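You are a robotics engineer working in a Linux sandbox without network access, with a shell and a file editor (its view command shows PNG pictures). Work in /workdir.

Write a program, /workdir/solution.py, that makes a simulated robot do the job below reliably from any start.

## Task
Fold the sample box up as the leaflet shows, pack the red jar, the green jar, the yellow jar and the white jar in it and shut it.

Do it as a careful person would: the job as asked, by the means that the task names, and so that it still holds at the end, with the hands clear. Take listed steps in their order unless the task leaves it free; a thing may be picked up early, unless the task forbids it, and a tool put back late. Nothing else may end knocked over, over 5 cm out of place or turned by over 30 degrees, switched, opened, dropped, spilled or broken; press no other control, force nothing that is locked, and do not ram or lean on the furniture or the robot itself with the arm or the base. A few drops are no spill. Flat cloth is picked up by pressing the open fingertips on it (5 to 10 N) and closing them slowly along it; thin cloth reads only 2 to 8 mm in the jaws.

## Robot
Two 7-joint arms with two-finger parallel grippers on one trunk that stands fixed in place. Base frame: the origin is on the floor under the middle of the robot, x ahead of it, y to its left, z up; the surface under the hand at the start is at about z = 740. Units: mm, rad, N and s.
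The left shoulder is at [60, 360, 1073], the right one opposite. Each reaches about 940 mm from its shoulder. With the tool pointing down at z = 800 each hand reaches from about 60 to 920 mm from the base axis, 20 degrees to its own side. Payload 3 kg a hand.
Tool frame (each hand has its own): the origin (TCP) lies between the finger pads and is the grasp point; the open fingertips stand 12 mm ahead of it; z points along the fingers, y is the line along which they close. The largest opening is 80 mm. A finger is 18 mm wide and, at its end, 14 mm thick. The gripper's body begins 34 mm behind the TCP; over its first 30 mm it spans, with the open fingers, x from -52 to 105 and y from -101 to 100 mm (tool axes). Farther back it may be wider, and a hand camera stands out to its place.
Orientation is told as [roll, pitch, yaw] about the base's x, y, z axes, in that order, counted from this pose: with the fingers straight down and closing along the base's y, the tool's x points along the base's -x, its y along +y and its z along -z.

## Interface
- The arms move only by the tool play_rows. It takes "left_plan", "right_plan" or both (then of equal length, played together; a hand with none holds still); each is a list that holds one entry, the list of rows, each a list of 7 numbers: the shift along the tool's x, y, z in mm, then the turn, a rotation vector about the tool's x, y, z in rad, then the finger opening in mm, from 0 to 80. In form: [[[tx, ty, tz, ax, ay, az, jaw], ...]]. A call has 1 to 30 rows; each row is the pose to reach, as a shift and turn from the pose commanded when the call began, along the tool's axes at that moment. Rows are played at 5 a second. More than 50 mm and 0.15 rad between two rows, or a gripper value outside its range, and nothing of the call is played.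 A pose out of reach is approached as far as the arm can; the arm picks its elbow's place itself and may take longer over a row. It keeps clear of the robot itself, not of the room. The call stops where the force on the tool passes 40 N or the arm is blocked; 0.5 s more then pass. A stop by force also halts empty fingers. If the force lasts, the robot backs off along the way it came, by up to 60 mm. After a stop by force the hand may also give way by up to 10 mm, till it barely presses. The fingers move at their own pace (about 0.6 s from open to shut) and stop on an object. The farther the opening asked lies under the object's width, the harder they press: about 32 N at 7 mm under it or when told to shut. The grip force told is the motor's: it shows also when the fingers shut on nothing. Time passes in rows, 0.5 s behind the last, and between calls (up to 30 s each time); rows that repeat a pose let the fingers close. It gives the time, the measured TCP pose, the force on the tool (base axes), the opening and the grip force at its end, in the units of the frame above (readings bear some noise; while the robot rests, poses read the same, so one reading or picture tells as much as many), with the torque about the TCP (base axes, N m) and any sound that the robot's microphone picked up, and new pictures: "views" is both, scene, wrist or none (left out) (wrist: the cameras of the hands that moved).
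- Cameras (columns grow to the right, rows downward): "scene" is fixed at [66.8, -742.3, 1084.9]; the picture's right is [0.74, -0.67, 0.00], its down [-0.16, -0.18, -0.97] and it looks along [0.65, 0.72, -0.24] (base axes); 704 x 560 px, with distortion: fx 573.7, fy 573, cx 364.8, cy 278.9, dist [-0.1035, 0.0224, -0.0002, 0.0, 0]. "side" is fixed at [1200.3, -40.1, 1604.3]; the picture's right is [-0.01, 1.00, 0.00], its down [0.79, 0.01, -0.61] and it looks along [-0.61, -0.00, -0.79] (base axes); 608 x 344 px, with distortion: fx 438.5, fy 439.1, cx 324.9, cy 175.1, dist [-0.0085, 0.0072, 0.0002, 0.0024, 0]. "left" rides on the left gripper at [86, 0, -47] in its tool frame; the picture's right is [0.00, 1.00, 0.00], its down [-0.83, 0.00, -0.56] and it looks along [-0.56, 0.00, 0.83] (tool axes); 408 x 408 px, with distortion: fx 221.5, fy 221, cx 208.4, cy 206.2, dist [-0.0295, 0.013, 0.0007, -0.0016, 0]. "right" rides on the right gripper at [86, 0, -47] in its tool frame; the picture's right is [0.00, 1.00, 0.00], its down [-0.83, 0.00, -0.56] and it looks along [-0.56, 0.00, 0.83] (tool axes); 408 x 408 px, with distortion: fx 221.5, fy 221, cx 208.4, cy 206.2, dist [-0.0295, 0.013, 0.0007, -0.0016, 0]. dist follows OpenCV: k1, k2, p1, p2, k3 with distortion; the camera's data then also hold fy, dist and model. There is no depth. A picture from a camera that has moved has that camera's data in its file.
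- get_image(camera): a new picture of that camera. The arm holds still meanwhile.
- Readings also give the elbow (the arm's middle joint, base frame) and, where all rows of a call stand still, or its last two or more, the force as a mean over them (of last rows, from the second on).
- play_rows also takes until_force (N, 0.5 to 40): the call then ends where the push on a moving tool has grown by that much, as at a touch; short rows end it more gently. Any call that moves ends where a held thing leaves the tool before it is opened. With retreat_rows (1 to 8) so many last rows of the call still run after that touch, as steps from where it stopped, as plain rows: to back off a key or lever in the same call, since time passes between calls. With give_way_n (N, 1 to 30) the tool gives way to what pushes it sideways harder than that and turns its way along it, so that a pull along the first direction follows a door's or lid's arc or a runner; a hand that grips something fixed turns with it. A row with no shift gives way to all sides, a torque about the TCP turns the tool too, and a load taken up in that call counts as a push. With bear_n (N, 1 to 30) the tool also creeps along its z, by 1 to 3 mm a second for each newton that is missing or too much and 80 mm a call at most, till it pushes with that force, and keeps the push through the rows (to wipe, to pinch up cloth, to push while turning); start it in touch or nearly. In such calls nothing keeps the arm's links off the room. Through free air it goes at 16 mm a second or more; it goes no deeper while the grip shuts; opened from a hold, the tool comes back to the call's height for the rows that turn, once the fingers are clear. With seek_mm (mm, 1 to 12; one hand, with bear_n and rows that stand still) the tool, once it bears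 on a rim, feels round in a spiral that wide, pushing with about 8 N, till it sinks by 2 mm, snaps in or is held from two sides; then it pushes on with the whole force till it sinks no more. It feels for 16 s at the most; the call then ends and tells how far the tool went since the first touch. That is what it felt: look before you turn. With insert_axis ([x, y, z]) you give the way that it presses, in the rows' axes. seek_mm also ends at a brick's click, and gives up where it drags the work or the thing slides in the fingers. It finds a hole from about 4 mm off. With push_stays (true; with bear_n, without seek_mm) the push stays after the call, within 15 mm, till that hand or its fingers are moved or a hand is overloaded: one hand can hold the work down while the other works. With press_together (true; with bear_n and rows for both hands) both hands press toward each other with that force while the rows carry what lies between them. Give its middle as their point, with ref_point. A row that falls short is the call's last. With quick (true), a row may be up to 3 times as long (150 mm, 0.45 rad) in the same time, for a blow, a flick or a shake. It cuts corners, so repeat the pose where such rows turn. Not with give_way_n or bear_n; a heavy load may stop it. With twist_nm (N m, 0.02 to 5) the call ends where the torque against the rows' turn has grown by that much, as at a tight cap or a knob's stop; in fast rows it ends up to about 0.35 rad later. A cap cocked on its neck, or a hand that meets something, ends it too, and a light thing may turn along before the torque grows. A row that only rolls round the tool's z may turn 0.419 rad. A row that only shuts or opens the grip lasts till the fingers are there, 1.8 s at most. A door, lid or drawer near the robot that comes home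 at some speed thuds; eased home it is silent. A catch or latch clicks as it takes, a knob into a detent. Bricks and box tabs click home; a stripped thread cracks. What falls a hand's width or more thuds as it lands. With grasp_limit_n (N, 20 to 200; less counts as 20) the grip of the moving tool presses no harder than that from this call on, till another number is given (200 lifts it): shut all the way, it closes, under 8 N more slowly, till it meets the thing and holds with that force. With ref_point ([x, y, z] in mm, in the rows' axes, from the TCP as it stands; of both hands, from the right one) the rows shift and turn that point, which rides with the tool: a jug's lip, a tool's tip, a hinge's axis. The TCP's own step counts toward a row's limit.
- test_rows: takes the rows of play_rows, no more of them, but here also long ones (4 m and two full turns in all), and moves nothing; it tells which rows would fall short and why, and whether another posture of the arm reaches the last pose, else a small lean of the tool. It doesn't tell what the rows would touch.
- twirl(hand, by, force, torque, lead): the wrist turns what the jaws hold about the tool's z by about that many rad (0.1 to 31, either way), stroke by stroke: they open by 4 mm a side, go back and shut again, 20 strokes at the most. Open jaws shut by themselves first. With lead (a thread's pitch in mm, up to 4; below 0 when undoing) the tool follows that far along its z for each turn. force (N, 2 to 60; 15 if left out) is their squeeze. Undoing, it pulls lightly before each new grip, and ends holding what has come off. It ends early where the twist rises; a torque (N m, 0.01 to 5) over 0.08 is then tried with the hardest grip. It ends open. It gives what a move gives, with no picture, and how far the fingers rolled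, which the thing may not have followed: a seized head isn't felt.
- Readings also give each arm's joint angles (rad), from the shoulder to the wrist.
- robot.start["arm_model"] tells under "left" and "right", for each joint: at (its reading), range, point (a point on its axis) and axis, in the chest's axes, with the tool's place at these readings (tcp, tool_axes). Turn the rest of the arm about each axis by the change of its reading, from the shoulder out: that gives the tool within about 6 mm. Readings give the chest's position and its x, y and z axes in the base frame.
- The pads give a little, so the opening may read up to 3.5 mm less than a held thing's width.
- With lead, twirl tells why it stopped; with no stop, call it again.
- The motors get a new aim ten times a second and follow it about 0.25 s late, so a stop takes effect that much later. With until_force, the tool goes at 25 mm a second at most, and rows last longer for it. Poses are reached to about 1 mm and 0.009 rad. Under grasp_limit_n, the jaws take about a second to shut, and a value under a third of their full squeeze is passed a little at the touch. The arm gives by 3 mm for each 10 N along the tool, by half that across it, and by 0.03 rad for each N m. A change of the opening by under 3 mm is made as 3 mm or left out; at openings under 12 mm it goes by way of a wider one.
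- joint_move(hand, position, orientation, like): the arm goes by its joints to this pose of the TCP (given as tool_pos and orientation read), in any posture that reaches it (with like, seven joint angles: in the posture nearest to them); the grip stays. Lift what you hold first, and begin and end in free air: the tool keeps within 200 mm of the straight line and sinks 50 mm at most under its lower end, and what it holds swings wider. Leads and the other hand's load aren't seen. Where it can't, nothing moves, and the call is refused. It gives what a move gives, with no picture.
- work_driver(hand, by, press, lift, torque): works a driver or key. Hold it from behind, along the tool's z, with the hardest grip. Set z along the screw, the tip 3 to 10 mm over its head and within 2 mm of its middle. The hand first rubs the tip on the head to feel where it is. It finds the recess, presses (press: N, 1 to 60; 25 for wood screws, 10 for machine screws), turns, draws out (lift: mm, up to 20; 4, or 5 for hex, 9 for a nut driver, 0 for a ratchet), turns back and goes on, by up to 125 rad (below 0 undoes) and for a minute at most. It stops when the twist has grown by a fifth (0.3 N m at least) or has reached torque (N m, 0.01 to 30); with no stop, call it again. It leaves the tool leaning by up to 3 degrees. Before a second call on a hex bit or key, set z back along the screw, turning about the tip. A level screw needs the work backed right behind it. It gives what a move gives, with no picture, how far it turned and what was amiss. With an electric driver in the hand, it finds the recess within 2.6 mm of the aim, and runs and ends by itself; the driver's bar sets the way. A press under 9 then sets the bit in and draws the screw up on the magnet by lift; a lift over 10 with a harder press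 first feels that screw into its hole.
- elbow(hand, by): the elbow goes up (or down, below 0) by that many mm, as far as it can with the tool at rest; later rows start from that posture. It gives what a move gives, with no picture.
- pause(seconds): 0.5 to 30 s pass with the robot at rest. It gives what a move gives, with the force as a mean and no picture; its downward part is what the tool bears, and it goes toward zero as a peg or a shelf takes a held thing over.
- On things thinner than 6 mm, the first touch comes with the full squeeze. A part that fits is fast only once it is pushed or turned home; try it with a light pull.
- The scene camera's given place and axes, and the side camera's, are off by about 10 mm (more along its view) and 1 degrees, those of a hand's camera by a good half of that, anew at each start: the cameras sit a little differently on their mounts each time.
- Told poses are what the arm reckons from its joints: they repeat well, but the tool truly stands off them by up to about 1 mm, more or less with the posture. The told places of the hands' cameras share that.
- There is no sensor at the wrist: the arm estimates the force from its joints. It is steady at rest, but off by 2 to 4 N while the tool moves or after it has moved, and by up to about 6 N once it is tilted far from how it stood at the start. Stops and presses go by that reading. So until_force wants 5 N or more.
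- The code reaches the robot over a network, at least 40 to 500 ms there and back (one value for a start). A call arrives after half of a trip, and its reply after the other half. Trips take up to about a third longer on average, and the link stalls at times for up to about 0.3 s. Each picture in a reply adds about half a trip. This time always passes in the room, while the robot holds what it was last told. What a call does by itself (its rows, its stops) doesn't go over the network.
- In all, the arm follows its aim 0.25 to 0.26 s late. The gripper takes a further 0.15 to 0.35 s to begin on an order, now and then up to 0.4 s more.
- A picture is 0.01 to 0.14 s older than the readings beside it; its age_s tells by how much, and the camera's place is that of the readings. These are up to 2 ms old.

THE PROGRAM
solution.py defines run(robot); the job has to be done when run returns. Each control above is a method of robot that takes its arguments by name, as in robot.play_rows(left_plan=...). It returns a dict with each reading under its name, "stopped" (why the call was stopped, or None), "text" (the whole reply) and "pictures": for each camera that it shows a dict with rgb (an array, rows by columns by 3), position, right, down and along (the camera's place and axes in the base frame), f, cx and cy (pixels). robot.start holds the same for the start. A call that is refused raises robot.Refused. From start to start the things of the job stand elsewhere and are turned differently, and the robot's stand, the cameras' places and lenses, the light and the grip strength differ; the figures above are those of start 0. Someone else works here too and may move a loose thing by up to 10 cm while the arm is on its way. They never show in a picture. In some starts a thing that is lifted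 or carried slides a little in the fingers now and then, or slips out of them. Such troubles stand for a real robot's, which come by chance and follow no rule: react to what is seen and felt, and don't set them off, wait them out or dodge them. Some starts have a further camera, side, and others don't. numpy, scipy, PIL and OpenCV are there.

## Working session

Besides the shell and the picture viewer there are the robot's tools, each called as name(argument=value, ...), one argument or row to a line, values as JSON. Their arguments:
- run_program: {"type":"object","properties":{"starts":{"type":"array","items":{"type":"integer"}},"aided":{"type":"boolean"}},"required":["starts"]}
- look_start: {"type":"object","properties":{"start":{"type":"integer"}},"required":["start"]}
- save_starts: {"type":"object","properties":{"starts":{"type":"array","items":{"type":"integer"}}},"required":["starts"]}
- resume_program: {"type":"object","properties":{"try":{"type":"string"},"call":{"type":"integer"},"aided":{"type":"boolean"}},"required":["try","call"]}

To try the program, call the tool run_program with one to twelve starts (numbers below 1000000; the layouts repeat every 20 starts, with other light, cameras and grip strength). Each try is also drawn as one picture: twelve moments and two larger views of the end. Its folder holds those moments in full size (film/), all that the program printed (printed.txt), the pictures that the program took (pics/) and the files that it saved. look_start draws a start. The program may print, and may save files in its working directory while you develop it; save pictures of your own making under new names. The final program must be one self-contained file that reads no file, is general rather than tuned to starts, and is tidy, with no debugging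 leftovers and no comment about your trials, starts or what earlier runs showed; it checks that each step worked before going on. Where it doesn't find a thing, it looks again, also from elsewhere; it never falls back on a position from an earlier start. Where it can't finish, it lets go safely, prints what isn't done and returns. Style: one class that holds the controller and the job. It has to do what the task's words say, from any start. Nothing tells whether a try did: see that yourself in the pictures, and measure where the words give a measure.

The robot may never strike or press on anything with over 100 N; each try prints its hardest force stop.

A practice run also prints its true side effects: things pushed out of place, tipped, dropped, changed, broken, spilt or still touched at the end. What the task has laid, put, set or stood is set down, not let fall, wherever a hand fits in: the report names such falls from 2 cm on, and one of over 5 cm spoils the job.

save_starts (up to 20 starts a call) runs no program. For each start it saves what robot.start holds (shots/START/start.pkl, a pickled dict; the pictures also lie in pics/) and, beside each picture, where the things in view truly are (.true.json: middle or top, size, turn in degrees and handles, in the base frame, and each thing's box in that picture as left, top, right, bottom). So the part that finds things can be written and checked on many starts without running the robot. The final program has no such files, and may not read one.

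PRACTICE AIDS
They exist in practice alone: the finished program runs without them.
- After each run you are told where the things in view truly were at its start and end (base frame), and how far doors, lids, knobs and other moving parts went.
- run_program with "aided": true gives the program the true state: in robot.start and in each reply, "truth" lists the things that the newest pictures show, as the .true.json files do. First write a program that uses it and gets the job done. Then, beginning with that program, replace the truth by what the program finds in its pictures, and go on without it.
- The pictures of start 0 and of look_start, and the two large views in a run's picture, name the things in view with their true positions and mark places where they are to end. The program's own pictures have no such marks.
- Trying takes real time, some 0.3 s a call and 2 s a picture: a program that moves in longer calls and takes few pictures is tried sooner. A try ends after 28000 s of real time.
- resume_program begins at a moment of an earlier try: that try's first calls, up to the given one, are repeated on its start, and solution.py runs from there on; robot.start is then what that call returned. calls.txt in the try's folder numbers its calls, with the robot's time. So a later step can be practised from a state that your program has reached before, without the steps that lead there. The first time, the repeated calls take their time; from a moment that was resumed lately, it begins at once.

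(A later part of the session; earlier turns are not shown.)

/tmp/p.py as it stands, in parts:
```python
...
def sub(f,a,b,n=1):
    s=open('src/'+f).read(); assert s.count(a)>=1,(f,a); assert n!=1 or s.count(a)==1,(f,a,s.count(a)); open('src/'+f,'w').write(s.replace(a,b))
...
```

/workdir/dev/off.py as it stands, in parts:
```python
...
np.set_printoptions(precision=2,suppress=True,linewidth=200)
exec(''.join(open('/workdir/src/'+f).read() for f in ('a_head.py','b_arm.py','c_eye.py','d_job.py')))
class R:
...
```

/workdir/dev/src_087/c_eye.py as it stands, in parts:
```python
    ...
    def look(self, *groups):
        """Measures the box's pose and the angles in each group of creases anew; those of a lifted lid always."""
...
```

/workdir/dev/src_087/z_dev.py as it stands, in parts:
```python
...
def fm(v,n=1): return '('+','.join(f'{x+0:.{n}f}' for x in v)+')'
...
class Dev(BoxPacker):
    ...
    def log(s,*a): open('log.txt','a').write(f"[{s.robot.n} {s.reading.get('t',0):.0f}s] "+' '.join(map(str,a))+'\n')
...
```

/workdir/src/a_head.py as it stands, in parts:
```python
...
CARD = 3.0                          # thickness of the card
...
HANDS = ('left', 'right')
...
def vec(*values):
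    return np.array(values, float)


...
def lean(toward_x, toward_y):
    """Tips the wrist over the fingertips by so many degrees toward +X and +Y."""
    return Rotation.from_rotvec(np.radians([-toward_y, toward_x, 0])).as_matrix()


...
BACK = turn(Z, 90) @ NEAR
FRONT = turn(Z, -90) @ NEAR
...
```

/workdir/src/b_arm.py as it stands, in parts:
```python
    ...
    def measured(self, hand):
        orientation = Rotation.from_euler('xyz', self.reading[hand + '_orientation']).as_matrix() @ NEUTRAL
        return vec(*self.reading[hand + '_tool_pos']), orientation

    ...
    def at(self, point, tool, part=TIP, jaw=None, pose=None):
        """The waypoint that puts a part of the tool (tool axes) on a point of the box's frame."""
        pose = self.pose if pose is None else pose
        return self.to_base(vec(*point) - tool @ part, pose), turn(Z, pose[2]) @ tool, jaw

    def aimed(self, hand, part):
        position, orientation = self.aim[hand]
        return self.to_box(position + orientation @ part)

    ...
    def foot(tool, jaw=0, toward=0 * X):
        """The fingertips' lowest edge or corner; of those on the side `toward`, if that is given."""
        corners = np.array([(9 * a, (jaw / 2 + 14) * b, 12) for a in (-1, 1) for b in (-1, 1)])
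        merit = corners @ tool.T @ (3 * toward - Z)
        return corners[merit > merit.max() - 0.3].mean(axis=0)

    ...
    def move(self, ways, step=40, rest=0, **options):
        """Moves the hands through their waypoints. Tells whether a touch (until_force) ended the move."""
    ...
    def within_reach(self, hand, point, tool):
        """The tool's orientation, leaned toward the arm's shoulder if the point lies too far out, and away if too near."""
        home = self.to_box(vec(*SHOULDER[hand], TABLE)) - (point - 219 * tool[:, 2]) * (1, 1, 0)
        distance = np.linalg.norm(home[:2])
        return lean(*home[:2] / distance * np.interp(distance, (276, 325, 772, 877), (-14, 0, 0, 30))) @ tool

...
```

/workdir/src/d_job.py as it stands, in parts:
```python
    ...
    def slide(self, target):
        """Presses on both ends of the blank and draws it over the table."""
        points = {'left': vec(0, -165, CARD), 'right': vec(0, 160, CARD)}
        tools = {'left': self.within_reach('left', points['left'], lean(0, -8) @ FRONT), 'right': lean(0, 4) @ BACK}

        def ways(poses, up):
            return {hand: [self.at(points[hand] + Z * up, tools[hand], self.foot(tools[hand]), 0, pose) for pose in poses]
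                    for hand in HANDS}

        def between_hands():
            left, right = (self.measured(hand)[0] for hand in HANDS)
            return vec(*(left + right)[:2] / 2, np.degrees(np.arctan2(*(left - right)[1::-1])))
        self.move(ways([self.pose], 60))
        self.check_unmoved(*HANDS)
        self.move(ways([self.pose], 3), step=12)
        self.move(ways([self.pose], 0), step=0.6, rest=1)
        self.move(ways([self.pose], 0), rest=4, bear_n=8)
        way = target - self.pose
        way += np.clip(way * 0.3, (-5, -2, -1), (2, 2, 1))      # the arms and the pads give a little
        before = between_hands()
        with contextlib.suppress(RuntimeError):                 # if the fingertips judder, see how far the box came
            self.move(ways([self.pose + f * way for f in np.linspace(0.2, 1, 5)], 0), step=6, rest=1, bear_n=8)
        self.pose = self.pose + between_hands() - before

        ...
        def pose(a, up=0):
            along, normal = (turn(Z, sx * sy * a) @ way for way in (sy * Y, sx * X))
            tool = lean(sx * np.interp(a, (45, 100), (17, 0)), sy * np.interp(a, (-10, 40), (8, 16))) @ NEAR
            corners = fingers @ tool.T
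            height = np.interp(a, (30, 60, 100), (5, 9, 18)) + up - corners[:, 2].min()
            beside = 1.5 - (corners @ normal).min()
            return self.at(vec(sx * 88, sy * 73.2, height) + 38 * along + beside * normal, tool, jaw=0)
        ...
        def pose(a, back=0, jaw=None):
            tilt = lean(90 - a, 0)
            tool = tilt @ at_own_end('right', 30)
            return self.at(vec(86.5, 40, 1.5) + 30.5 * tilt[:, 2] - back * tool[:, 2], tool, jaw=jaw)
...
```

```bash
cd /workdir && ls runs/101_start59/state_0[0-3]*; cat > /tmp/e3.txt <<'EOF'
home=s.pose.copy(); away=vec(520,-160,180)
def slide(target,ll,rl,step,bear):
    points = {'left': vec(0, -165, CARD), 'right': vec(0, 160, CARD)}
    tools = {'left': s.within_reach('left', points['left'], lean(0, ll) @ FRONT), 'right': lean(0, rl) @ BACK}
    def ways(poses, up):
        return {hand: [s.at(points[hand] + Z * up, tools[hand], s.foot(tools[hand]), 0, pose) for pose in poses] for hand in HANDS}
    def between_hands():
        left, right = (s.measured(hand)[0] for hand in HANDS)
        return vec(*(left + right)[:2] / 2, np.degrees(np.arctan2(*(left - right)[1::-1])))
    s.move(ways([s.pose], 60))
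    s.move(ways([s.pose], 3), step=12)
    s.move(ways([s.pose], 0), step=0.6, rest=1)
    s.move(ways([s.pose], 0), rest=4, bear_n=bear)
    way = target - s.pose
    way += np.clip(way * 0.3, (-5, -2, -1), (2, 2, 1))
    before = between_hands(); ok=True
    try: s.move(ways([s.pose + f * way for f in np.linspace(0.2, 1, 5)], 0), step=step, rest=1, bear_n=bear)
    except RuntimeError: ok=False
    s.pose = s.pose + between_hands() - before
    s.look()
    s.log('RES',ll,rl,step,bear,ok,fm(s.pose-target))
    return ok
for var in ((-8,4,6,8),(-2,2,6,8),(3,-3,6,8),(-8,4,3,8)):
    for k in range(4):
        if slide(away,*var): slide(home,*var)
EOF
dev/x runs/101_start59/state_014.pkl < /tmp/e3.txt
```

```text
runs/101_start59/state_014.pkl
runs/101_start59/state_026.pkl
runs/101_start59/state_038.pkl
```

resume_program(
  try="101_start59",
  call=14,
  aided=true,
)

```text
start 59: the program ran to its end; ended at 530 s after 275 calls; force stops 4, the hardest at 40 N; side effects: none; picture: runs/102_start59/film.png
truly, at the start (base frame, mm): sample box middle [477.0, -69.0, 741.0], turned -172.0 degrees; red jar middle [452.0, 228.0, 755.0], turned -72.0 degrees; sample box inside top [478.0, -71.0, 743.0], turned -172.0 degrees; green jar middle [672.0, 105.0, 755.0], turned 103.0 degrees; yellow jar middle [520.0, 205.0, 755.0], turned -167.0 degrees; white jar middle [558.0, 311.0, 755.0], turned -156.0 degrees; sample box front wall middle [464.0, 34.0, 741.0], turned to -0.0 degrees (shut 90.0, open 0.0); sample box back wall middle [491.0, -171.0, 741.0], turned to -0.0 degrees (shut 90.0, open 0.0); sample box left side middle [590.0, -54.0, 741.0], turned to -0.0 degrees (shut 90.0, open 0.0); sample box right side middle [365.0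, -84.0, 741.0], turned to -0.0 degrees (shut 90.0, open 0.0); sample box wall top middle [460.0, 63.0, 741.0], turned to -0.0 degrees (shut 90.0, open 0.0); sample box left front ear middle [576.0, 48.0, 741.0], turned to -0.0 degrees (shut 90.0, open 0.0); sample box left back ear middle [603.0, -156.0, 741.0], turned to 0.0 degrees (shut 90.0, open 0.0); sample box right front ear middle [352.0, 18.0, 741.0], turned to -0.0 degrees (shut 90.0, open 0.0); sample box right back ear middle [379.0, -185.0, 741.0], turned to 0.0 degrees (shut 90.0, open 0.0); sample box inner wall middle [456.0, 92.0, 741.0], turned to -0.0 degrees (shut 90.0, open 0.0)
truly, at the end (base frame, mm): sample box middle [481.0, -78.0, 742.0], turned -172.0 degrees; red jar middle [452.0, 228.0, 755.0], turned -72.0 degrees; sample box inside top [482.0, -80.0, 743.0], turned -172.0 degrees; green jar middle [672.0, 105.0, 755.0], turned 103.0 degrees; yellow jar middle [520.0, 205.0, 755.0], turned -167.0 degrees; white jar middle [558.0, 311.0, 755.0], turned -156.0 degrees; sample box wall top middle [463.0, 54.0, 742.0], turned to -0.1 degrees (shut 90.0, open 0.0); sample box lid middle [509.0, -277.0, 741.0], turned to 0.0 degrees (shut 90.0, open 0.0); sample box inner wall middle [459.0, 83.0, 741.0], turned to 0.1 degrees (shut 90.0, open 0.0); sample box front wall middle [467.0, 24.0, 742.0], turned to -0.0 degrees (shut 90.0, open 0.0); sample box lid flap middle [521.0, -370.0, 742.0], turned to 0.1 degrees (shut 90.0, open 0.0); sample box right lid wing middle [408.0, -294.0, 742.0], turned to 0.4 degrees (shut 90.0, open 0.0); sample box left lid wing middle [610.0, -267.0, 742.0], turned to 0.2 degrees (shut 90.0, open 0.0); sample box right front ear middle [356.0, 8.0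, 742.0], turned to 0.0 degrees (shut 90.0, open 0.0); sample box back wall middle [495.0, -180.0, 741.0], turned to 0.0 degrees (shut 90.0, open 0.0); sample box left front ear middle [580.0, 39.0, 742.0], turned to 0.1 degrees (shut 90.0, open 0.0)
truly, parts that move: sample box front wall turns from 90 (shut) to 0 (open) degrees: -0 at the start, -0.2 to -0 on the way, -0 at the end; sample box back wall turns from 90 (shut) to 0 (open) degrees: -0 at the start, -0 to -0 on the way, 0 at the end; sample box left side turns from 90 (shut) to 0 (open) degrees: -0 at the start, -0 to -0 on the way, -0 at the end; sample box right side turns from 90 (shut) to 0 (open) degrees: -0 at the start, -0 to -0 on the way, -0 at the end; sample box wall top turns from 90 (shut) to 0 (open) degrees: -0 at the start, -0.2 to -0 on the way, -0.1 at the end; sample box left front ear turns from 90 (shut) to 0 (open) degrees: -0 at the start, -0 to 0.1 on the way, 0.1 at the end; sample box left back ear turns from 90 (shut) to 0 (open) degrees: 0 at the start, 0 to 0.1 on the way, 0 at the end; sample box right front ear turns from 90 (shut) to 0 (open) degrees: -0 at the start, -0 to -0 on the way, 0 at the end
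```

```bash
cd /workdir && grep "RES\|stop" runs/102_start59/log.txt | cut -c1-130
```

```text
[9 32s] RES -8 4 6 8 True (-1.1,5.5,0.3)
[19 50s] RES -8 4 6 8 True (4.6,-8.8,-0.0)
[29 69s] RES -8 4 6 8 True (-0.0,2.2,0.2)
[39 87s] RES -8 4 6 8 True (4.1,-9.8,-0.3)
[49 104s] RES -8 4 6 8 True (0.2,2.8,0.2)
[59 122s] RES -8 4 6 8 True (4.2,-8.1,-0.4)
[68 139s] RES -8 4 6 8 True (-0.9,3.5,0.4)
[78 158s] RES -8 4 6 8 True (2.7,-8.1,-0.0)
[83 166s]   stop play<slide<experiment stopped in row 2 (left hand): the force on the tool passed its limit at 40 N (the readings 
[88 172s] RES -2 2 6 8 False (-38.3,80.2,7.7)
[98 190s] RES -2 2 6 8 True (1.0,4.3,0.3)
[108 208s] RES -2 2 6 8 True (5.8,-8.5,-0.5)
[118 226s] RES -2 2 6 8 True (0.4,3.6,0.4)
[127 243s] RES -2 2 6 8 True (3.6,-6.9,-0.4)
[132 251s]   stop play<slide<experiment stopped in row 2 (left hand): the force on the tool passed its limit at 40 N (the readings
[136 256s] RES -2 2 6 8 False (-38.9,81.2,7.4)
[141 264s]   stop play<slide<experiment stopped in row 3 (left hand): the force on the tool passed its limit at 40 N (the readings
[145 268s] RES 3 -3 6 8 False (-35.5,76.0,7.0)
[150 277s]   stop play<slide<experiment stopped in row 13 (left hand): the force on the tool passed its limit at 40 N (the reading
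[154 284s] RES 3 -3 6 8 False (-16.7,37.0,3.3)
[163 298s] RES 3 -3 6 8 True (1.3,1.1,-0.3)
[172 314s] RES 3 -3 6 8 True (6.4,-7.8,-0.7)
[181 331s] RES 3 -3 6 8 True (1.0,4.3,0.1)
[190 349s] RES 3 -3 6 8 True (3.2,-6.7,-0.3)
[200 370s] RES -8 4 3 8 True (0.9,5.6,0.0)
[211 393s] RES -8 4 3 8 True (4.2,-10.9,-0.2)
[222 415s] RES -8 4 3 8 True (1.2,4.8,0.1)
[232 438s] RES -8 4 3 8 True (4.9,-11.1,-0.2)
[242 459s] RES -8 4 3 8 True (0.4,5.5,0.2)
[253 484s] RES -8 4 3 8 True (4.4,-11.5,-0.1)
[264 506s] RES -8 4 3 8 True (2.3,3.4,-0.1)
[275 529s] RES -8 4 3 8 True (4.2,-9.1,0.2)
```

```bash
cd /workdir && python3 - <<'EOF'
t=open('/tmp/e3.txt').read()
t=t.replace("""    s.move(ways([s.pose], 0), rest=4, bear_n=bear)
""","""    if bear>0: s.move(ways([s.pose], 0), rest=4, bear_n=bear)
    else: s.move(ways([s.pose], bear), step=0.6, rest=2)
    f0=[s.reading[h+'_wrist_force'][2] for h in HANDS]
""").replace("""    try: s.move(ways([s.pose + f * way for f in np.linspace(0.2, 1, 5)], 0), step=step, rest=1, bear_n=bear)
""","""    try: s.move(ways([s.pose + f * way for f in np.linspace(0.2, 1, 5)], min(bear,0)), step=step, rest=1, **({'bear_n':bear} if bear>0 else {}))
""").replace("""    s.look()
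    s.log('RES',ll,rl,step,bear,ok,fm(s.pose-target))""","""    f1=[s.reading[h+'_wrist_force'][2] for h in HANDS]
    s.look()
    s.log('RES',ll,rl,step,bear,ok,fm(s.pose-target),fm(f0),fm(f1))""").replace("((-8,4,6,8),(-2,2,6,8),(3,-3,6,8),(-8,4,3,8))","((-2,2,6,-2.5),(-8,4,6,-2.5),(-2,2,3,8),(3,-3,3,8))")
open('/tmp/e3.txt','w').write(t)
EOF
dev/x runs/101_start59/state_014.pkl < /tmp/e3.txt
```

```text
(no output)
```

resume_program(
  try="101_start59",
  call=14,
  aided=true,
)

```text
start 59: the program ran to its end; ended at 636 s after 316 calls; force stops 1, the hardest at 40 N; side effects: none; picture: runs/103_start59/film.png
truly, at the start (base frame, mm): sample box middle [477.0, -69.0, 741.0], turned -172.0 degrees; red jar middle [452.0, 228.0, 755.0], turned -72.0 degrees; sample box inside top [478.0, -71.0, 743.0], turned -172.0 degrees; green jar middle [672.0, 105.0, 755.0], turned 103.0 degrees; yellow jar middle [520.0, 205.0, 755.0], turned -167.0 degrees; white jar middle [558.0, 311.0, 755.0], turned -156.0 degrees; sample box front wall middle [464.0, 34.0, 741.0], turned to -0.0 degrees (shut 90.0, open 0.0); sample box back wall middle [491.0, -171.0, 741.0], turned to -0.0 degrees (shut 90.0, open 0.0); sample box left side middle [590.0, -54.0, 741.0], turned to -0.0 degrees (shut 90.0, open 0.0); sample box right side middle [365.0, -84.0, 741.0], turned to -0.0 degrees (shut 90.0, open 0.0); sample box wall top middle [460.0, 63.0, 741.0], turned to -0.0 degrees (shut 90.0, open 0.0); sample box left front ear middle [576.0, 48.0, 741.0], turned to -0.0 degrees (shut 90.0, open 0.0); sample box left back ear middle [603.0, -156.0, 741.0], turned to 0.0 degrees (shut 90.0, open 0.0); sample box right front ear middle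 [352.0, 18.0, 741.0], turned to -0.0 degrees (shut 90.0, open 0.0); sample box right back ear middle [379.0, -185.0, 741.0], turned to 0.0 degrees (shut 90.0, open 0.0); sample box inner wall middle [456.0, 92.0, 741.0], turned to -0.0 degrees (shut 90.0, open 0.0)
truly, at the end (base frame, mm): sample box middle [482.0, -79.0, 742.0], turned -173.0 degrees; red jar middle [452.0, 228.0, 755.0], turned -72.0 degrees; sample box inside top [482.0, -81.0, 743.0], turned -173.0 degrees; green jar middle [672.0, 105.0, 755.0], turned 103.0 degrees; yellow jar middle [520.0, 205.0, 755.0], turned -167.0 degrees; white jar middle [558.0, 311.0, 755.0], turned -156.0 degrees; sample box wall top middle [466.0, 53.0, 742.0], turned to -0.1 degrees (shut 90.0, open 0.0); sample box inner wall middle [462.0, 82.0, 742.0], turned to 0.1 degrees (shut 90.0, open 0.0); sample box lid middle [507.0, -279.0, 741.0], turned to 0.0 degrees (shut 90.0, open 0.0); sample box front wall middle [470.0, 24.0, 742.0], turned to -0.0 degrees (shut 90.0, open 0.0); sample box lid flap middle [518.0, -371.0, 742.0], turned to 0.1 degrees (shut 90.0, open 0.0); sample box right lid wing middle [405.0, -294.0, 742.0], turned to 0.3 degrees (shut 90.0, open 0.0); sample box left lid wing middle [608.0, -270.0, 742.0], turned to 0.3 degrees (shut 90.0, open 0.0); sample box right front ear middle [357.0, 9.0, 742.0], turned to 0.0 degrees (shut 90.0, open 0.0); sample box back wall middle [495.0, -181.0, 742.0], turned to -0.0 degrees (shut 90.0, open 0.0); sample box left front ear middle [582.0, 37.0, 742.0], turned to 0.1 degrees (shut 90.0, open 0.0)
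truly, parts that move: sample box front wall turns from 90 (shut) to 0 (open) degrees: -0 at the start, -0 to -0 on the way, -0 at the end; sample box back wall turns from 90 (shut) to 0 (open) degrees: -0 at the start, -0 to -0 on the way, -0 at the end; sample box left side turns from 90 (shut) to 0 (open) degrees: -0 at the start, -0 to 0.1 on the way, 0.1 at the end; sample box right side turns from 90 (shut) to 0 (open) degrees: -0 at the start, -0 to -0 on the way, 0 at the end; sample box wall top turns from 90 (shut) to 0 (open) degrees: -0 at the start, -0.2 to -0 on the way, -0.1 at the end; sample box left front ear turns from 90 (shut) to 0 (open) degrees: -0 at the start, -0 to 0.1 on the way, 0.1 at the end; sample box left back ear turns from 90 (shut) to 0 (open) degrees: 0 at the start, 0 to 0.1 on the way, 0 at the end; sample box right front ear turns from 90 (shut) to 0 (open) degrees: -0 at the start, -0 to -0 on the way, 0 at the end
```

```bash
cd /workdir && grep "RES\|stop" runs/103_start59/log.txt | cut -c1-130
```

```text
[10 35s] RES -2 2 6 -2.5 True (-0.8,5.9,0.7) (4.6,9.2) (5.5,9.1)
[19 53s] RES -2 2 6 -2.5 True (5.3,-5.5,-1.0) (2.8,9.2) (5.4,8.6)
[28 70s] RES -2 2 6 -2.5 True (-1.0,4.9,0.7) (3.9,7.6) (4.7,9.0)
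[37 90s] RES -2 2 6 -2.5 True (6.0,-6.5,-1.0) (3.5,7.7) (4.9,9.3)
[46 106s] RES -2 2 6 -2.5 True (-1.3,8.3,0.6) (4.2,7.9) (4.1,8.8)
[55 125s] RES -2 2 6 -2.5 True (6.6,-9.1,-1.0) (4.0,6.9) (5.9,8.0)
[64 142s] RES -2 2 6 -2.5 True (-0.4,4.7,0.3) (4.1,8.3) (4.4,8.7)
[73 160s] RES -2 2 6 -2.5 True (7.3,-7.2,-1.5) (3.8,8.5) (5.0,8.0)
[83 179s] RES -8 4 6 -2.5 True (-0.4,3.7,0.4) (2.6,9.7) (5.3,8.9)
[93 198s] RES -8 4 6 -2.5 True (5.5,-6.7,-0.8) (3.3,9.8) (5.7,9.0)
[103 215s] RES -8 4 6 -2.5 True (-0.0,3.4,0.3) (4.7,8.2) (5.6,9.6)
[113 233s] RES -8 4 6 -2.5 True (5.7,-7.7,-0.6) (3.9,8.1) (7.5,8.2)
[124 252s] RES -8 4 6 -2.5 True (1.1,2.6,-0.2) (3.8,9.1) (5.9,10.2)
[135 272s] RES -8 4 6 -2.5 True (5.0,-7.3,-0.7) (2.7,8.1) (7.2,10.7)
[146 291s] RES -8 4 6 -2.5 True (-0.0,4.0,0.1) (4.0,8.9) (7.4,10.0)
[157 310s] RES -8 4 6 -2.5 True (6.0,-7.5,-0.9) (4.4,9.4) (6.3,10.6)
[169 333s] RES -2 2 3 8 True (0.9,4.4,0.3) (7.2,7.0) (8.3,9.4)
[180 357s] RES -2 2 3 8 True (3.1,-7.9,-0.3) (6.4,6.3) (10.2,6.1)
[192 381s] RES -2 2 3 8 True (1.4,3.2,0.4) (6.4,7.9) (7.5,7.7)
[202 403s] RES -2 2 3 8 True (3.8,-8.2,0.2) (6.8,7.8) (6.7,8.1)
[212 425s] RES -2 2 3 8 True (1.9,2.5,0.2) (6.9,6.3) (6.9,8.1)
[222 446s] RES -2 2 3 8 True (3.7,-8.8,-0.4) (6.7,7.6) (8.5,6.7)
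[227 454s]   stop play<slide<experiment stopped in row 3 (left hand): the force on the tool passed its limit at 40 N (the readings
[231 459s] RES -2 2 3 8 False (-36.9,78.3,6.9) (8.6,7.4) (-1.8,0.3)
[241 480s] RES 3 -3 3 8 True (2.1,2.7,0.2) (8.4,8.4) (6.6,5.4)
[251 501s] RES 3 -3 3 8 True (4.7,-9.0,-0.5) (7.8,9.0) (8.4,6.8)
[262 524s] RES 3 -3 3 8 True (1.4,2.6,0.0) (8.4,8.3) (9.3,5.4)
[272 545s] RES 3 -3 3 8 True (3.7,-9.8,-0.6) (7.9,7.8) (6.8,7.9)
[283 567s] RES 3 -3 3 8 True (2.6,4.4,0.4) (7.4,6.5) (6.6,9.6)
[294 589s] RES 3 -3 3 8 True (4.4,-8.7,-0.1) (7.3,8.1) (7.5,6.5)
[305 612s] RES 3 -3 3 8 True (2.2,2.8,0.2) (8.4,7.7) (6.9,6.4)
[316 635s] RES 3 -3 3 8 True (4.7,-10.1,-0.6) (8.2,8.2) (7.7,7.4)
```

```bash
cd /workdir && cp -r src dev/src_101 && python3 - <<'EOF'
import sys; sys.path.insert(0,'/tmp')
from p import *
sub('d_job.py',"""        self.move(ways([self.pose], 0), rest=4, bear_n=8)
        way = target - self.pose
""","""        self.move(ways([self.pose], 0), rest=4, bear_n=8)
        for hand in HANDS:                                      # a fixed depth under the felt card presses steadily
            points[hand][2] = self.aimed(hand, self.foot(tools[hand]))[2] - 2.7
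        self.move(ways([self.pose], 0), step=1, rest=1)
        way = target - self.pose
""")
sub('d_job.py',"""for f in np.linspace(0.2, 1, 5)], 0), step=6, rest=1, bear_n=8)""","""for f in np.linspace(0.2, 1, 5)], 0), step=6, rest=1)""")
EOF
cat > /tmp/e4.txt <<'EOF'
home=s.pose.copy()
for away in (vec(520,-160,180),vec(600,-130,165),vec(560,-200,195),vec(470,-180,175)):
  for t in (away,home):
    s.slide(t); f1=[s.reading[h+'_wrist_force'][2] for h in HANDS]; s.look(); s.log('RES',fm(s.pose-t),fm(f1))
EOF
dev/x runs/101_start59/state_014.pkl < /tmp/e4.txt
```

```text
(no output)
```

resume_program(
  try="101_start59",
  call=14,
  aided=true,
)

```text
start 59: the program ran to its end; ended at 163 s after 104 calls; force stops 4, the hardest at 40 N; side effects: none; picture: runs/104_start59/film.png
truly, at the start (base frame, mm): sample box middle [477.0, -69.0, 741.0], turned -172.0 degrees; red jar middle [452.0, 228.0, 755.0], turned -72.0 degrees; sample box inside top [478.0, -71.0, 743.0], turned -172.0 degrees; green jar middle [672.0, 105.0, 755.0], turned 103.0 degrees; yellow jar middle [520.0, 205.0, 755.0], turned -167.0 degrees; white jar middle [558.0, 311.0, 755.0], turned -156.0 degrees; sample box front wall middle [464.0, 34.0, 741.0], turned to -0.0 degrees (shut 90.0, open 0.0); sample box back wall middle [491.0, -171.0, 741.0], turned to -0.0 degrees (shut 90.0, open 0.0); sample box left side middle [590.0, -54.0, 741.0], turned to -0.0 degrees (shut 90.0, open 0.0); sample box right side middle [365.0, -84.0, 741.0], turned to -0.0 degrees (shut 90.0, open 0.0); sample box wall top middle [460.0, 63.0, 741.0], turned to -0.0 degrees (shut 90.0, open 0.0); sample box left front ear middle [576.0, 48.0, 741.0], turned to -0.0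 degrees (shut 90.0, open 0.0); sample box left back ear middle [603.0, -156.0, 741.0], turned to 0.0 degrees (shut 90.0, open 0.0); sample box right front ear middle [352.0, 18.0, 741.0], turned to -0.0 degrees (shut 90.0, open 0.0); sample box right back ear middle [379.0, -185.0, 741.0], turned to 0.0 degrees (shut 90.0, open 0.0); sample box inner wall middle [456.0, 92.0, 741.0], turned to -0.0 degrees (shut 90.0, open 0.0)
truly, at the end (base frame, mm): sample box middle [479.0, -73.0, 742.0], turned -172.0 degrees; red jar middle [452.0, 228.0, 755.0], turned -72.0 degrees; sample box inside top [480.0, -74.0, 743.0], turned -172.0 degrees; green jar middle [672.0, 105.0, 755.0], turned 103.0 degrees; yellow jar middle [520.0, 205.0, 755.0], turned -167.0 degrees; white jar middle [558.0, 311.0, 755.0], turned -156.0 degrees; sample box wall top middle [461.0, 59.0, 742.0], turned to -0.1 degrees (shut 90.0, open 0.0); sample box front wall middle [465.0, 30.0, 742.0], turned to -0.0 degrees (shut 90.0, open 0.0); sample box inner wall middle [457.0, 89.0, 742.0], turned to 0.1 degrees (shut 90.0, open 0.0); sample box lid middle [507.0, -272.0, 741.0], turned to -0.0 degrees (shut 90.0, open 0.0); sample box lid flap middle [519.0, -365.0, 742.0], turned to 0.0 degrees (shut 90.0, open 0.0); sample box left lid wing middle [608.0, -261.0, 742.0], turned to 0.4 degrees (shut 90.0, open 0.0); sample box right lid wing middle [406.0, -289.0, 742.0], turned to 0.4 degrees (shut 90.0, open 0.0); sample box right front ear middle [354.0, 14.0, 742.0], turned to 0.0 degrees (shut 90.0, open 0.0); sample box left front ear middle [578.0, 44.0, 742.0], turned to 0.0 degrees (shut 90.0, open 0.0); sample box back wall middle [493.0, -175.0, 741.0], turned to 0.0 degrees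 (shut 90.0, open 0.0)
truly, parts that move: sample box front wall turns from 90 (shut) to 0 (open) degrees: -0 at the start, -0.1 to -0 on the way, -0 at the end; sample box back wall turns from 90 (shut) to 0 (open) degrees: -0 at the start, -0 to -0 on the way, 0 at the end; sample box left side turns from 90 (shut) to 0 (open) degrees: -0 at the start, -0 to -0 on the way, 0 at the end; sample box right side turns from 90 (shut) to 0 (open) degrees: -0 at the start, -0 to -0 on the way, 0 at the end; sample box wall top turns from 90 (shut) to 0 (open) degrees: -0 at the start, -0.2 to -0 on the way, -0.1 at the end; sample box left front ear turns from 90 (shut) to 0 (open) degrees: -0 at the start, -0 to -0 on the way, 0 at the end; sample box left back ear turns from 90 (shut) to 0 (open) degrees: 0 at the start, 0 to 0.1 on the way, 0.1 at the end; sample box right front ear turns from 90 (shut) to 0 (open) degrees: -0 at the start, -0 to -0 on the way, 0 at the end
```

```bash
cd /workdir && grep "RES\|stop" runs/104_start59/log.txt | cut -c1-130; grep "slide<" runs/104_start59/trace.txt | grep -v get_im | head -18 | cut -c1-150
```

```text
[8 27s]   stop play<slide<slide<experiment stopped in row 3 (left hand): the force on the tool passed its limit at 40 N (the readi
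[13 33s] RES (-37.7,84.0,7.4) (-0.7,-1.0)
[26 50s] RES (1.3,-0.8,0.1) (13.0,11.9)
[34 62s]   stop play<slide<slide<experiment stopped in row 12 (left hand): the force on the tool passed its limit at 40 N (the rea
[39 70s] RES (-88.5,43.0,17.1) (0.3,0.6)
[52 90s] RES (1.6,-0.9,-0.8) (10.9,12.9)
[60 101s]   stop play<slide<slide<experiment stopped in row 6 (right hand): the force on the tool passed its limit at 40 N (the re
[65 108s] RES (-69.3,114.7,-7.1) (0.6,-0.2)
[78 126s] RES (-0.6,-1.4,0.0) (12.6,11.3)
[86 136s]   stop play<slide<slide<experiment stopped in row 9 (left hand): the force on the tool passed its limit at 40 N (the rea
[91 144s] RES (6.9,76.0,8.7) (-1.1,1.0)
[104 162s] RES (2.2,-3.5,0.2) (12.1,13.0)
1 18.8 play_rows play<slide<slide<experiment L(-0.5,-158.0,76.6)F(-0,-1,-1)w0q0.5 R(-0.1,152.0,75.2)F(0,2,-1)w0q-0.1  
4 21.3 play_rows play<slide<slide<experiment L(-1.0,-158.4,19.7)F(0,-1,-1)w0q0.3 R(0.4,151.7,18.0)F(1,0,-0)w0q-0.0  
5 23.4 play_rows play<slide<slide<experiment L(-0.6,-157.6,17.0)F(-2,-1,-2)w0q0.3 R(0.4,151.9,16.0)F(1,0,0)w0q-0.0  
6 25.1 play_rows play<slide<slide<experiment L(-0.7,-157.6,15.9)F(1,-5,8)w0q0.3 R(0.4,151.9,15.8)F(2,1,7)w0q-0.0  
7 26.6 play_rows play<slide<slide<experiment L(-0.8,-157.6,15.9)F(1,-5,13)w0q0.3 R(0.2,151.9,15.6)F(7,-1,15)w0q-0.0  
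8 27.9 play_rows play<slide<slide<experiment L(-4.4,-151.9,16.4)F(-1,-1,-1)w0q0.3 R(-2.4,157.3,16.0)F(1,0,-1)w0q-0.0 stopped in row 3 (left hand): the
14 36.1 play_rows play<slide<slide<experiment L(0.5,-157.4,76.0)F(0,-0,-2)w0q0.5 R(-0.3,151.2,75.5)F(1,1,-1)w0q-0.1  
17 38.6 play_rows play<slide<slide<experiment L(-0.1,-157.7,18.2)F(-1,-2,-1)w0q0.3 R(-0.1,151.6,18.3)F(-0,1,-2)w0q-0.0  
18 40.8 play_rows play<slide<slide<experiment L(0.1,-157.7,16.1)F(0,-0,-1)w0q0.3 R(-0.1,151.4,15.8)F(1,1,2)w0q-0.0  
19 42.5 play_rows play<slide<slide<experiment L(0.1,-157.7,15.8)F(2,-5,10)w0q0.3 R(-0.1,151.4,15.6)F(3,3,7)w0q-0.0  
20 44.0 play_rows play<slide<slide<experiment L(-0.0,-157.7,15.8)F(3,-6,14)w0q0.3 R(-0.1,151.4,15.5)F(5,2,15)w0q-0.0  
21 45.9 play_rows play<slide<slide<experiment L(4.2,-163.8,15.7)F(-1,1,13)w0q0.3 R(1.8,145.8,15.6)F(1,7,12)w0q-0.0  
27 54.0 play_rows play<slide<slide<experiment L(-0.3,-158.1,76.1)F(-0,-0,-1)w0q0.6 R(0.1,152.6,75.3)F(2,1,-0)w0q-0.1  
30 56.4 play_rows play<slide<slide<experiment L(-0.0,-157.9,19.2)F(-1,-1,-1)w0q0.4 R(-0.3,152.6,18.5)F(1,1,1)w0q-0.0  
31 58.5 play_rows play<slide<slide<experiment L(-0.1,-158.3,16.0)F(-1,-1,-1)w0q0.4 R(-0.2,152.5,15.8)F(0,-0,1)w0q-0.0  
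32 60.2 play_rows play<slide<slide<experiment L(-0.4,-158.0,15.8)F(1,-4,7)w0q0.4 R(-0.2,152.7,15.6)F(3,-0,10)w0q-0.0  
33 61.8 play_rows play<slide<slide<experiment L(-0.3,-158.0,15.7)F(2,-7,14)w0q0.4 R(-0.2,152.7,15.5)F(4,3,14)w0q-0.0  
34 64.8 play_rows play<slide<slide<experiment L(-52.7,-132.0,16.4)F(0,-1,0)w10q0.4 R(-14.9,172.1,15.9)F(1,1,1)w0q-0.0 stopped in row 12 (left hand): t
```

```bash
cd /workdir && python3 - <<'EOF'
import sys; sys.path.insert(0,'/tmp')
from p import *
sub('d_job.py',"""        self.move(ways([self.pose], 0), rest=4, bear_n=8)
        for hand in HANDS:                                      # a fixed depth under the felt card presses steadily
            points[hand][2] = self.aimed(hand, self.foot(tools[hand]))[2] - 2.7
        self.move(ways([self.pose], 0), step=1, rest=1)
""","""        self.move(ways([self.pose], 0), rest=4, bear_n=5.5)     # harder, and the fingertips judder
        for hand in HANDS:
            points[hand][2] = self.aimed(hand, self.foot(tools[hand]))[2]
""")
EOF
cat > /tmp/e4.txt <<'EOF'
home=s.pose.copy()
for away in (vec(520,-160,180),vec(600,-130,165),vec(560,-200,195),vec(470,-180,175))*2:
  for t in (away,home):
    s.slide(t); f1=[s.reading[h+'_wrist_force'][2] for h in HANDS]; s.look(); s.log('RES',fm(s.pose-t),fm(f1))
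EOF
dev/x runs/101_start59/state_014.pkl < /tmp/e4.txt
```

```text
(no output)
```

resume_program(
  try="101_start59",
  call=14,
  aided=true,
)

```text
start 59: the program ran to its end; ended at 329 s after 192 calls; force stops 1, the hardest at 40 N; side effects: none; picture: runs/105_start59/film.png
truly, at the start (base frame, mm): sample box middle [477.0, -69.0, 741.0], turned -172.0 degrees; red jar middle [452.0, 228.0, 755.0], turned -72.0 degrees; sample box inside top [478.0, -71.0, 743.0], turned -172.0 degrees; green jar middle [672.0, 105.0, 755.0], turned 103.0 degrees; yellow jar middle [520.0, 205.0, 755.0], turned -167.0 degrees; white jar middle [558.0, 311.0, 755.0], turned -156.0 degrees; sample box front wall middle [464.0, 34.0, 741.0], turned to -0.0 degrees (shut 90.0, open 0.0); sample box back wall middle [491.0, -171.0, 741.0], turned to -0.0 degrees (shut 90.0, open 0.0); sample box left side middle [590.0, -54.0, 741.0], turned to -0.0 degrees (shut 90.0, open 0.0); sample box right side middle [365.0, -84.0, 741.0], turned to -0.0 degrees (shut 90.0, open 0.0); sample box wall top middle [460.0, 63.0, 741.0], turned to -0.0 degrees (shut 90.0, open 0.0); sample box left front ear middle [576.0, 48.0, 741.0], turned to -0.0 degrees (shut 90.0, open 0.0); sample box left back ear middle [603.0, -156.0, 741.0], turned to 0.0 degrees (shut 90.0, open 0.0); sample box right front ear middle [352.0, 18.0, 741.0], turned to -0.0 degrees (shut 90.0, open 0.0); sample box right back ear middle [379.0, -185.0, 741.0], turned to 0.0 degrees (shut 90.0, open 0.0); sample box inner wall middle [456.0, 92.0, 741.0], turned to -0.0 degrees (shut 90.0, open 0.0)
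truly, at the end (base frame, mm): sample box middle [483.0, -80.0, 742.0], turned -174.0 degrees; red jar middle [452.0, 228.0, 755.0], turned -72.0 degrees; sample box inside top [483.0, -82.0, 743.0], turned -174.0 degrees; green jar middle [672.0, 105.0, 755.0], turned 103.0 degrees; yellow jar middle [520.0, 205.0, 755.0], turned -167.0 degrees; white jar middle [558.0, 311.0, 755.0], turned -156.0 degrees; sample box wall top middle [468.0, 52.0, 742.0], turned to -0.1 degrees (shut 90.0, open 0.0); sample box inner wall middle [465.0, 82.0, 741.0], turned to 0.1 degrees (shut 90.0, open 0.0); sample box lid middle [505.0, -280.0, 741.0], turned to 0.0 degrees (shut 90.0, open 0.0); sample box front wall middle [472.0, 23.0, 742.0], turned to -0.0 degrees (shut 90.0, open 0.0); sample box lid flap middle [516.0, -373.0, 742.0], turned to 0.1 degrees (shut 90.0, open 0.0); sample box left lid wing middle [607.0, -272.0, 742.0], turned to 0.2 degrees (shut 90.0, open 0.0); sample box right front ear middle [359.0, 9.0, 742.0], turned to 0.1 degrees (shut 90.0, open 0.0); sample box right lid wing middle [404.0, -295.0, 742.0], turned to 0.2 degrees (shut 90.0, open 0.0); sample box left front ear middle [584.0, 34.0, 742.0], turned to 0.0 degrees (shut 90.0, open 0.0); sample box back wall middle [495.0, -183.0, 742.0], turned to -0.0 degrees (shut 90.0, open 0.0)
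truly, parts that move: sample box front wall turns from 90 (shut) to 0 (open) degrees: -0 at the start, -0 to -0 on the way, -0 at the end; sample box back wall turns from 90 (shut) to 0 (open) degrees: -0 at the start, -0 to -0 on the way, -0 at the end; sample box left side turns from 90 (shut) to 0 (open) degrees: -0 at the start, -0 to -0 on the way, 0 at the end; sample box right side turns from 90 (shut) to 0 (open) degrees: -0 at the start, -0 to 0.1 on the way, 0.1 at the end; sample box wall top turns from 90 (shut) to 0 (open) degrees: -0 at the start, -0.1 to -0 on the way, -0.1 at the end; sample box left front ear turns from 90 (shut) to 0 (open) degrees: -0 at the start, -0 to -0 on the way, 0 at the end; sample box left back ear turns from 90 (shut) to 0 (open) degrees: 0 at the start, 0 to 0 on the way, 0 at the end; sample box right front ear turns from 90 (shut) to 0 (open) degrees: -0 at the start, -0 to 0.1 on the way, 0.1 at the end
```

```bash
cd /workdir && grep "RES\|stop" runs/105_start59/log.txt | cut -c1-130
```

```text
[11 34s] RES (-0.0,4.6,0.5) (4.9,8.5)
[23 53s] RES (5.9,-8.0,0.6) (5.8,2.9)
[36 75s] RES (-14.0,5.4,5.2) (6.0,6.1)
[49 96s] RES (21.0,-3.4,-3.7) (6.0,5.9)
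[56 105s]   stop play<slide<slide<experiment stopped in row 10 (left hand): the force on the tool passed its limit at 40 N (the re
[61 113s] RES (-44.3,94.8,-8.5) (0.8,0.3)
[72 130s] RES (4.5,-4.1,0.4) (4.7,2.4)
[83 149s] RES (6.2,4.3,2.4) (8.6,2.2)
[95 168s] RES (5.4,-11.0,-1.0) (8.7,5.8)
[107 187s] RES (-0.2,3.8,0.5) (4.3,7.9)
[118 205s] RES (9.8,-10.4,-0.8) (3.9,6.0)
[130 226s] RES (-9.2,3.9,3.9) (6.9,9.8)
[143 250s] RES (17.2,-2.0,-3.5) (7.7,9.3)
[155 270s] RES (-8.0,5.2,-1.6) (6.3,3.6)
[168 291s] RES (13.2,-16.5,0.9) (5.9,8.1)
[180 310s] RES (1.0,6.0,2.2) (1.7,6.3)
[192 329s] RES (5.7,-11.1,-1.2) (6.0,7.0)
```

```bash
cd /workdir && cp dev/src_101/d_job.py src/d_job.py && python3 - <<'EOF'
import sys; sys.path.insert(0,'/tmp')
from p import *
sub('d_job.py',"""for f in np.linspace(0.2, 1, 5)], 0), step=6, rest=1, bear_n=8)""","""for f in np.linspace(0.2, 1, 5)], 0), step=3, rest=1, bear_n=8)""")
EOF
dev/x runs/101_start59/state_014.pkl < /tmp/e4.txt
```

```text
(no output)
```

resume_program(
  try="101_start59",
  call=14,
  aided=true,
)

```text
start 59: the program ran to its end; ended at 395 s after 205 calls; force stops 1, the hardest at 40 N; side effects: none; picture: runs/106_start59/film.png
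truly, at the start (base frame, mm): sample box middle [477.0, -69.0, 741.0], turned -172.0 degrees; red jar middle [452.0, 228.0, 755.0], turned -72.0 degrees; sample box inside top [478.0, -71.0, 743.0], turned -172.0 degrees; green jar middle [672.0, 105.0, 755.0], turned 103.0 degrees; yellow jar middle [520.0, 205.0, 755.0], turned -167.0 degrees; white jar middle [558.0, 311.0, 755.0], turned -156.0 degrees; sample box front wall middle [464.0, 34.0, 741.0], turned to -0.0 degrees (shut 90.0, open 0.0); sample box back wall middle [491.0, -171.0, 741.0], turned to -0.0 degrees (shut 90.0, open 0.0); sample box left side middle [590.0, -54.0, 741.0], turned to -0.0 degrees (shut 90.0, open 0.0); sample box right side middle [365.0, -84.0, 741.0], turned to -0.0 degrees (shut 90.0, open 0.0); sample box wall top middle [460.0, 63.0, 741.0], turned to -0.0 degrees (shut 90.0, open 0.0); sample box left front ear middle [576.0, 48.0, 741.0], turned to -0.0 degrees (shut 90.0, open 0.0); sample box left back ear middle [603.0, -156.0, 741.0], turned to 0.0 degrees (shut 90.0, open 0.0); sample box right front ear middle [352.0, 18.0, 741.0], turned to -0.0 degrees (shut 90.0, open 0.0); sample box right back ear middle [379.0, -185.0, 741.0], turned to 0.0 degrees (shut 90.0, open 0.0); sample box inner wall middle [456.0, 92.0, 741.0], turned to -0.0 degrees (shut 90.0, open 0.0)
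truly, at the end (base frame, mm): sample box middle [483.0, -82.0, 742.0], turned -173.0 degrees; red jar middle [452.0, 228.0, 755.0], turned -72.0 degrees; sample box inside top [483.0, -83.0, 743.0], turned -173.0 degrees; green jar middle [672.0, 105.0, 755.0], turned 103.0 degrees; yellow jar middle [520.0, 205.0, 755.0], turned -167.0 degrees; white jar middle [558.0, 311.0, 755.0], turned -156.0 degrees; sample box wall top middle [467.0, 51.0, 742.0], turned to -0.0 degrees (shut 90.0, open 0.0); sample box inner wall middle [463.0, 80.0, 741.0], turned to 0.0 degrees (shut 90.0, open 0.0); sample box lid middle [507.0, -281.0, 741.0], turned to 0.0 degrees (shut 90.0, open 0.0); sample box front wall middle [470.0, 21.0, 742.0], turned to -0.0 degrees (shut 90.0, open 0.0); sample box lid flap middle [518.0, -374.0, 742.0], turned to 0.1 degrees (shut 90.0, open 0.0); sample box left lid wing middle [609.0, -272.0, 742.0], turned to 0.4 degrees (shut 90.0, open 0.0); sample box right lid wing middle [406.0, -297.0, 742.0], turned to 0.3 degrees (shut 90.0, open 0.0); sample box right front ear middle [358.0, 6.0, 742.0], turned to 0.0 degrees (shut 90.0, open 0.0); sample box back wall middle [495.0, -184.0, 741.0], turned to 0.0 degrees (shut 90.0, open 0.0); sample box left front ear middle [582.0, 34.0, 742.0], turned to 0.0 degrees (shut 90.0, open 0.0)
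truly, parts that move: sample box front wall turns from 90 (shut) to 0 (open) degrees: -0 at the start, -0 to -0 on the way, -0 at the end; sample box back wall turns from 90 (shut) to 0 (open) degrees: -0 at the start, -0 to -0 on the way, 0 at the end; sample box left side turns from 90 (shut) to 0 (open) degrees: -0 at the start, -0 to -0 on the way, 0 at the end; sample box right side turns from 90 (shut) to 0 (open) degrees: -0 at the start, -0 to 0.1 on the way, 0.1 at the end; sample box wall top turns from 90 (shut) to 0 (open) degrees: -0 at the start, -0.2 to -0 on the way, -0 at the end; sample box left front ear turns from 90 (shut) to 0 (open) degrees: -0 at the start, -0 to -0 on the way, 0 at the end; sample box left back ear turns from 90 (shut) to 0 (open) degrees: 0 at the start, 0 to 0 on the way, 0 at the end; sample box right front ear turns from 90 (shut) to 0 (open) degrees: -0 at the start, -0 to -0 on the way, 0 at the end
```

```bash
cd /workdir && grep "RES\|stop" runs/106_start59/log.txt | cut -c1-130; sed -n 328,342p runs/101_start57/trace.txt | cut -c1-200
```

```text
[12 38s] RES (2.7,3.6,0.3) (6.1,6.6)
[25 62s] RES (3.4,-8.8,0.1) (9.8,6.7)
[39 91s] RES (-13.5,3.1,4.8) (7.6,8.6)
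[53 119s] RES (13.1,-2.6,-2.7) (7.9,7.9)
[65 144s] RES (0.9,3.3,-0.3) (8.2,7.4)
[79 172s] RES (10.0,-17.0,0.7) (8.4,9.6)
[92 196s] RES (-1.2,5.2,0.4) (8.4,7.1)
[105 219s] RES (5.6,-13.6,-0.5) (9.9,7.7)
[118 243s] RES (0.5,1.3,-0.2) (5.2,10.1)
[131 266s] RES (2.8,-10.4,-0.5) (11.2,6.5)
[138 274s]   stop play<slide<slide<experiment stopped in row 3 (left hand): the force on the tool passed its limit at 40 N (the re
[143 280s] RES (-118.4,48.9,22.2) (0.0,1.4)
[155 296s] RES (0.5,-1.3,0.2) (9.9,8.0)
[167 322s] RES (0.9,4.0,0.2) (5.7,8.3)
[180 348s] RES (9.7,-14.7,0.3) (7.5,8.0)
[192 370s] RES (-0.7,7.4,0.7) (8.8,7.7)
[205 394s] RES (5.6,-12.8,-0.6) (9.3,6.3)
328 None get_image photos<perch<look<look<succeeds   
329 735.7 play_rows play<hold<hold_lid L(-1.4,161.9,41.4)F(0,-1,-3)w46q0.5 R(-0.5,198.6,262.4)F(1,1,0)w80q0.2  
330 None get_image photos<check_unmoved<hold<hold_lid<fold_in   
331 738.1 play_rows play<hold<hold_lid L(-1.7,166.5,19.8)F(-0,-2,-2)w46q0.5 R(-0.5,198.7,262.3)F(1,1,-0)w80q0.2  
332 740.8 play_rows play<hold<hold_lid L(-1.6,166.3,17.8)F(-1,-2,-1)w46q0.5 R(-0.5,198.7,262.3)F(1,1,-0)w80q0.2 stopped in row 9 (left hand): the force on the tool changed by as much as was asked; the
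333 742.6 play_rows play<hold<hold_lid L(-1.6,166.4,17.8)F(-1,-2,1)w46q0.5 R(-0.5,198.6,262.3)F(1,1,-0)w80q0.2  
334 744.5 play_rows play<press<hold L(-1.8,166.5,17.4)F(6,-10,23)w46q0.5 R(0.1,198.4,262.7)F(1,1,-0)w80q0.2  
335 746.6 play_rows play<crease<fold_in L(-1.8,166.5,17.4)F(5,-10,22)w46q0.5 R(139.8,246.9,97.2)F(0,1,2)w0q-0.0  
336 748.1 play_rows play<settle<find_edge L(-1.9,166.6,17.4)F(5,-8,21)w46q0.5 R(151.0,239.0,34.8)F(1,0,1)w0q0.0  
337 750.0 play_rows play<settle<find_edge L(-1.9,166.6,17.4)F(5,-9,21)w46q0.5 R(150.1,238.7,17.9)F(1,2,0)w0q0.0  
338 752.3 play_rows play<find_edge<lift_edge L(-1.9,166.7,17.4)F(5,-9,21)w46q0.5 R(149.2,238.5,15.5)F(1,1,0)w0q0.0  
339 756.1 play_rows play<touch<find_edge L(-2.1,166.6,17.4)F(4,-8,21)w46q0.5 R(137.2,237.8,15.5)F(3,-1,2)w0q0.0 stopped in row 14 (right hand): the force on the tool changed by as much as was asked; t
340 757.8 play_rows play<touch<find_edge L(-2.4,166.8,17.4)F(3,-8,21)w46q0.5 R(136.3,238.3,15.6)F(8,1,1)w0q0.0  
341 760.0 play_rows play<let_go<let_go L(-3.3,167.6,17.3)F(1,-3,21)w46q0.5 R(133.9,254.3,67.4)F(2,1,0)w0q-0.1  
342 762.9 play_rows play<let_go<let_go L(-1.4,152.3,56.4)F(-1,-0,-1)w46q0.5 R(133.4,254.4,67.0)F(2,1,0)w0q-0.1  
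```

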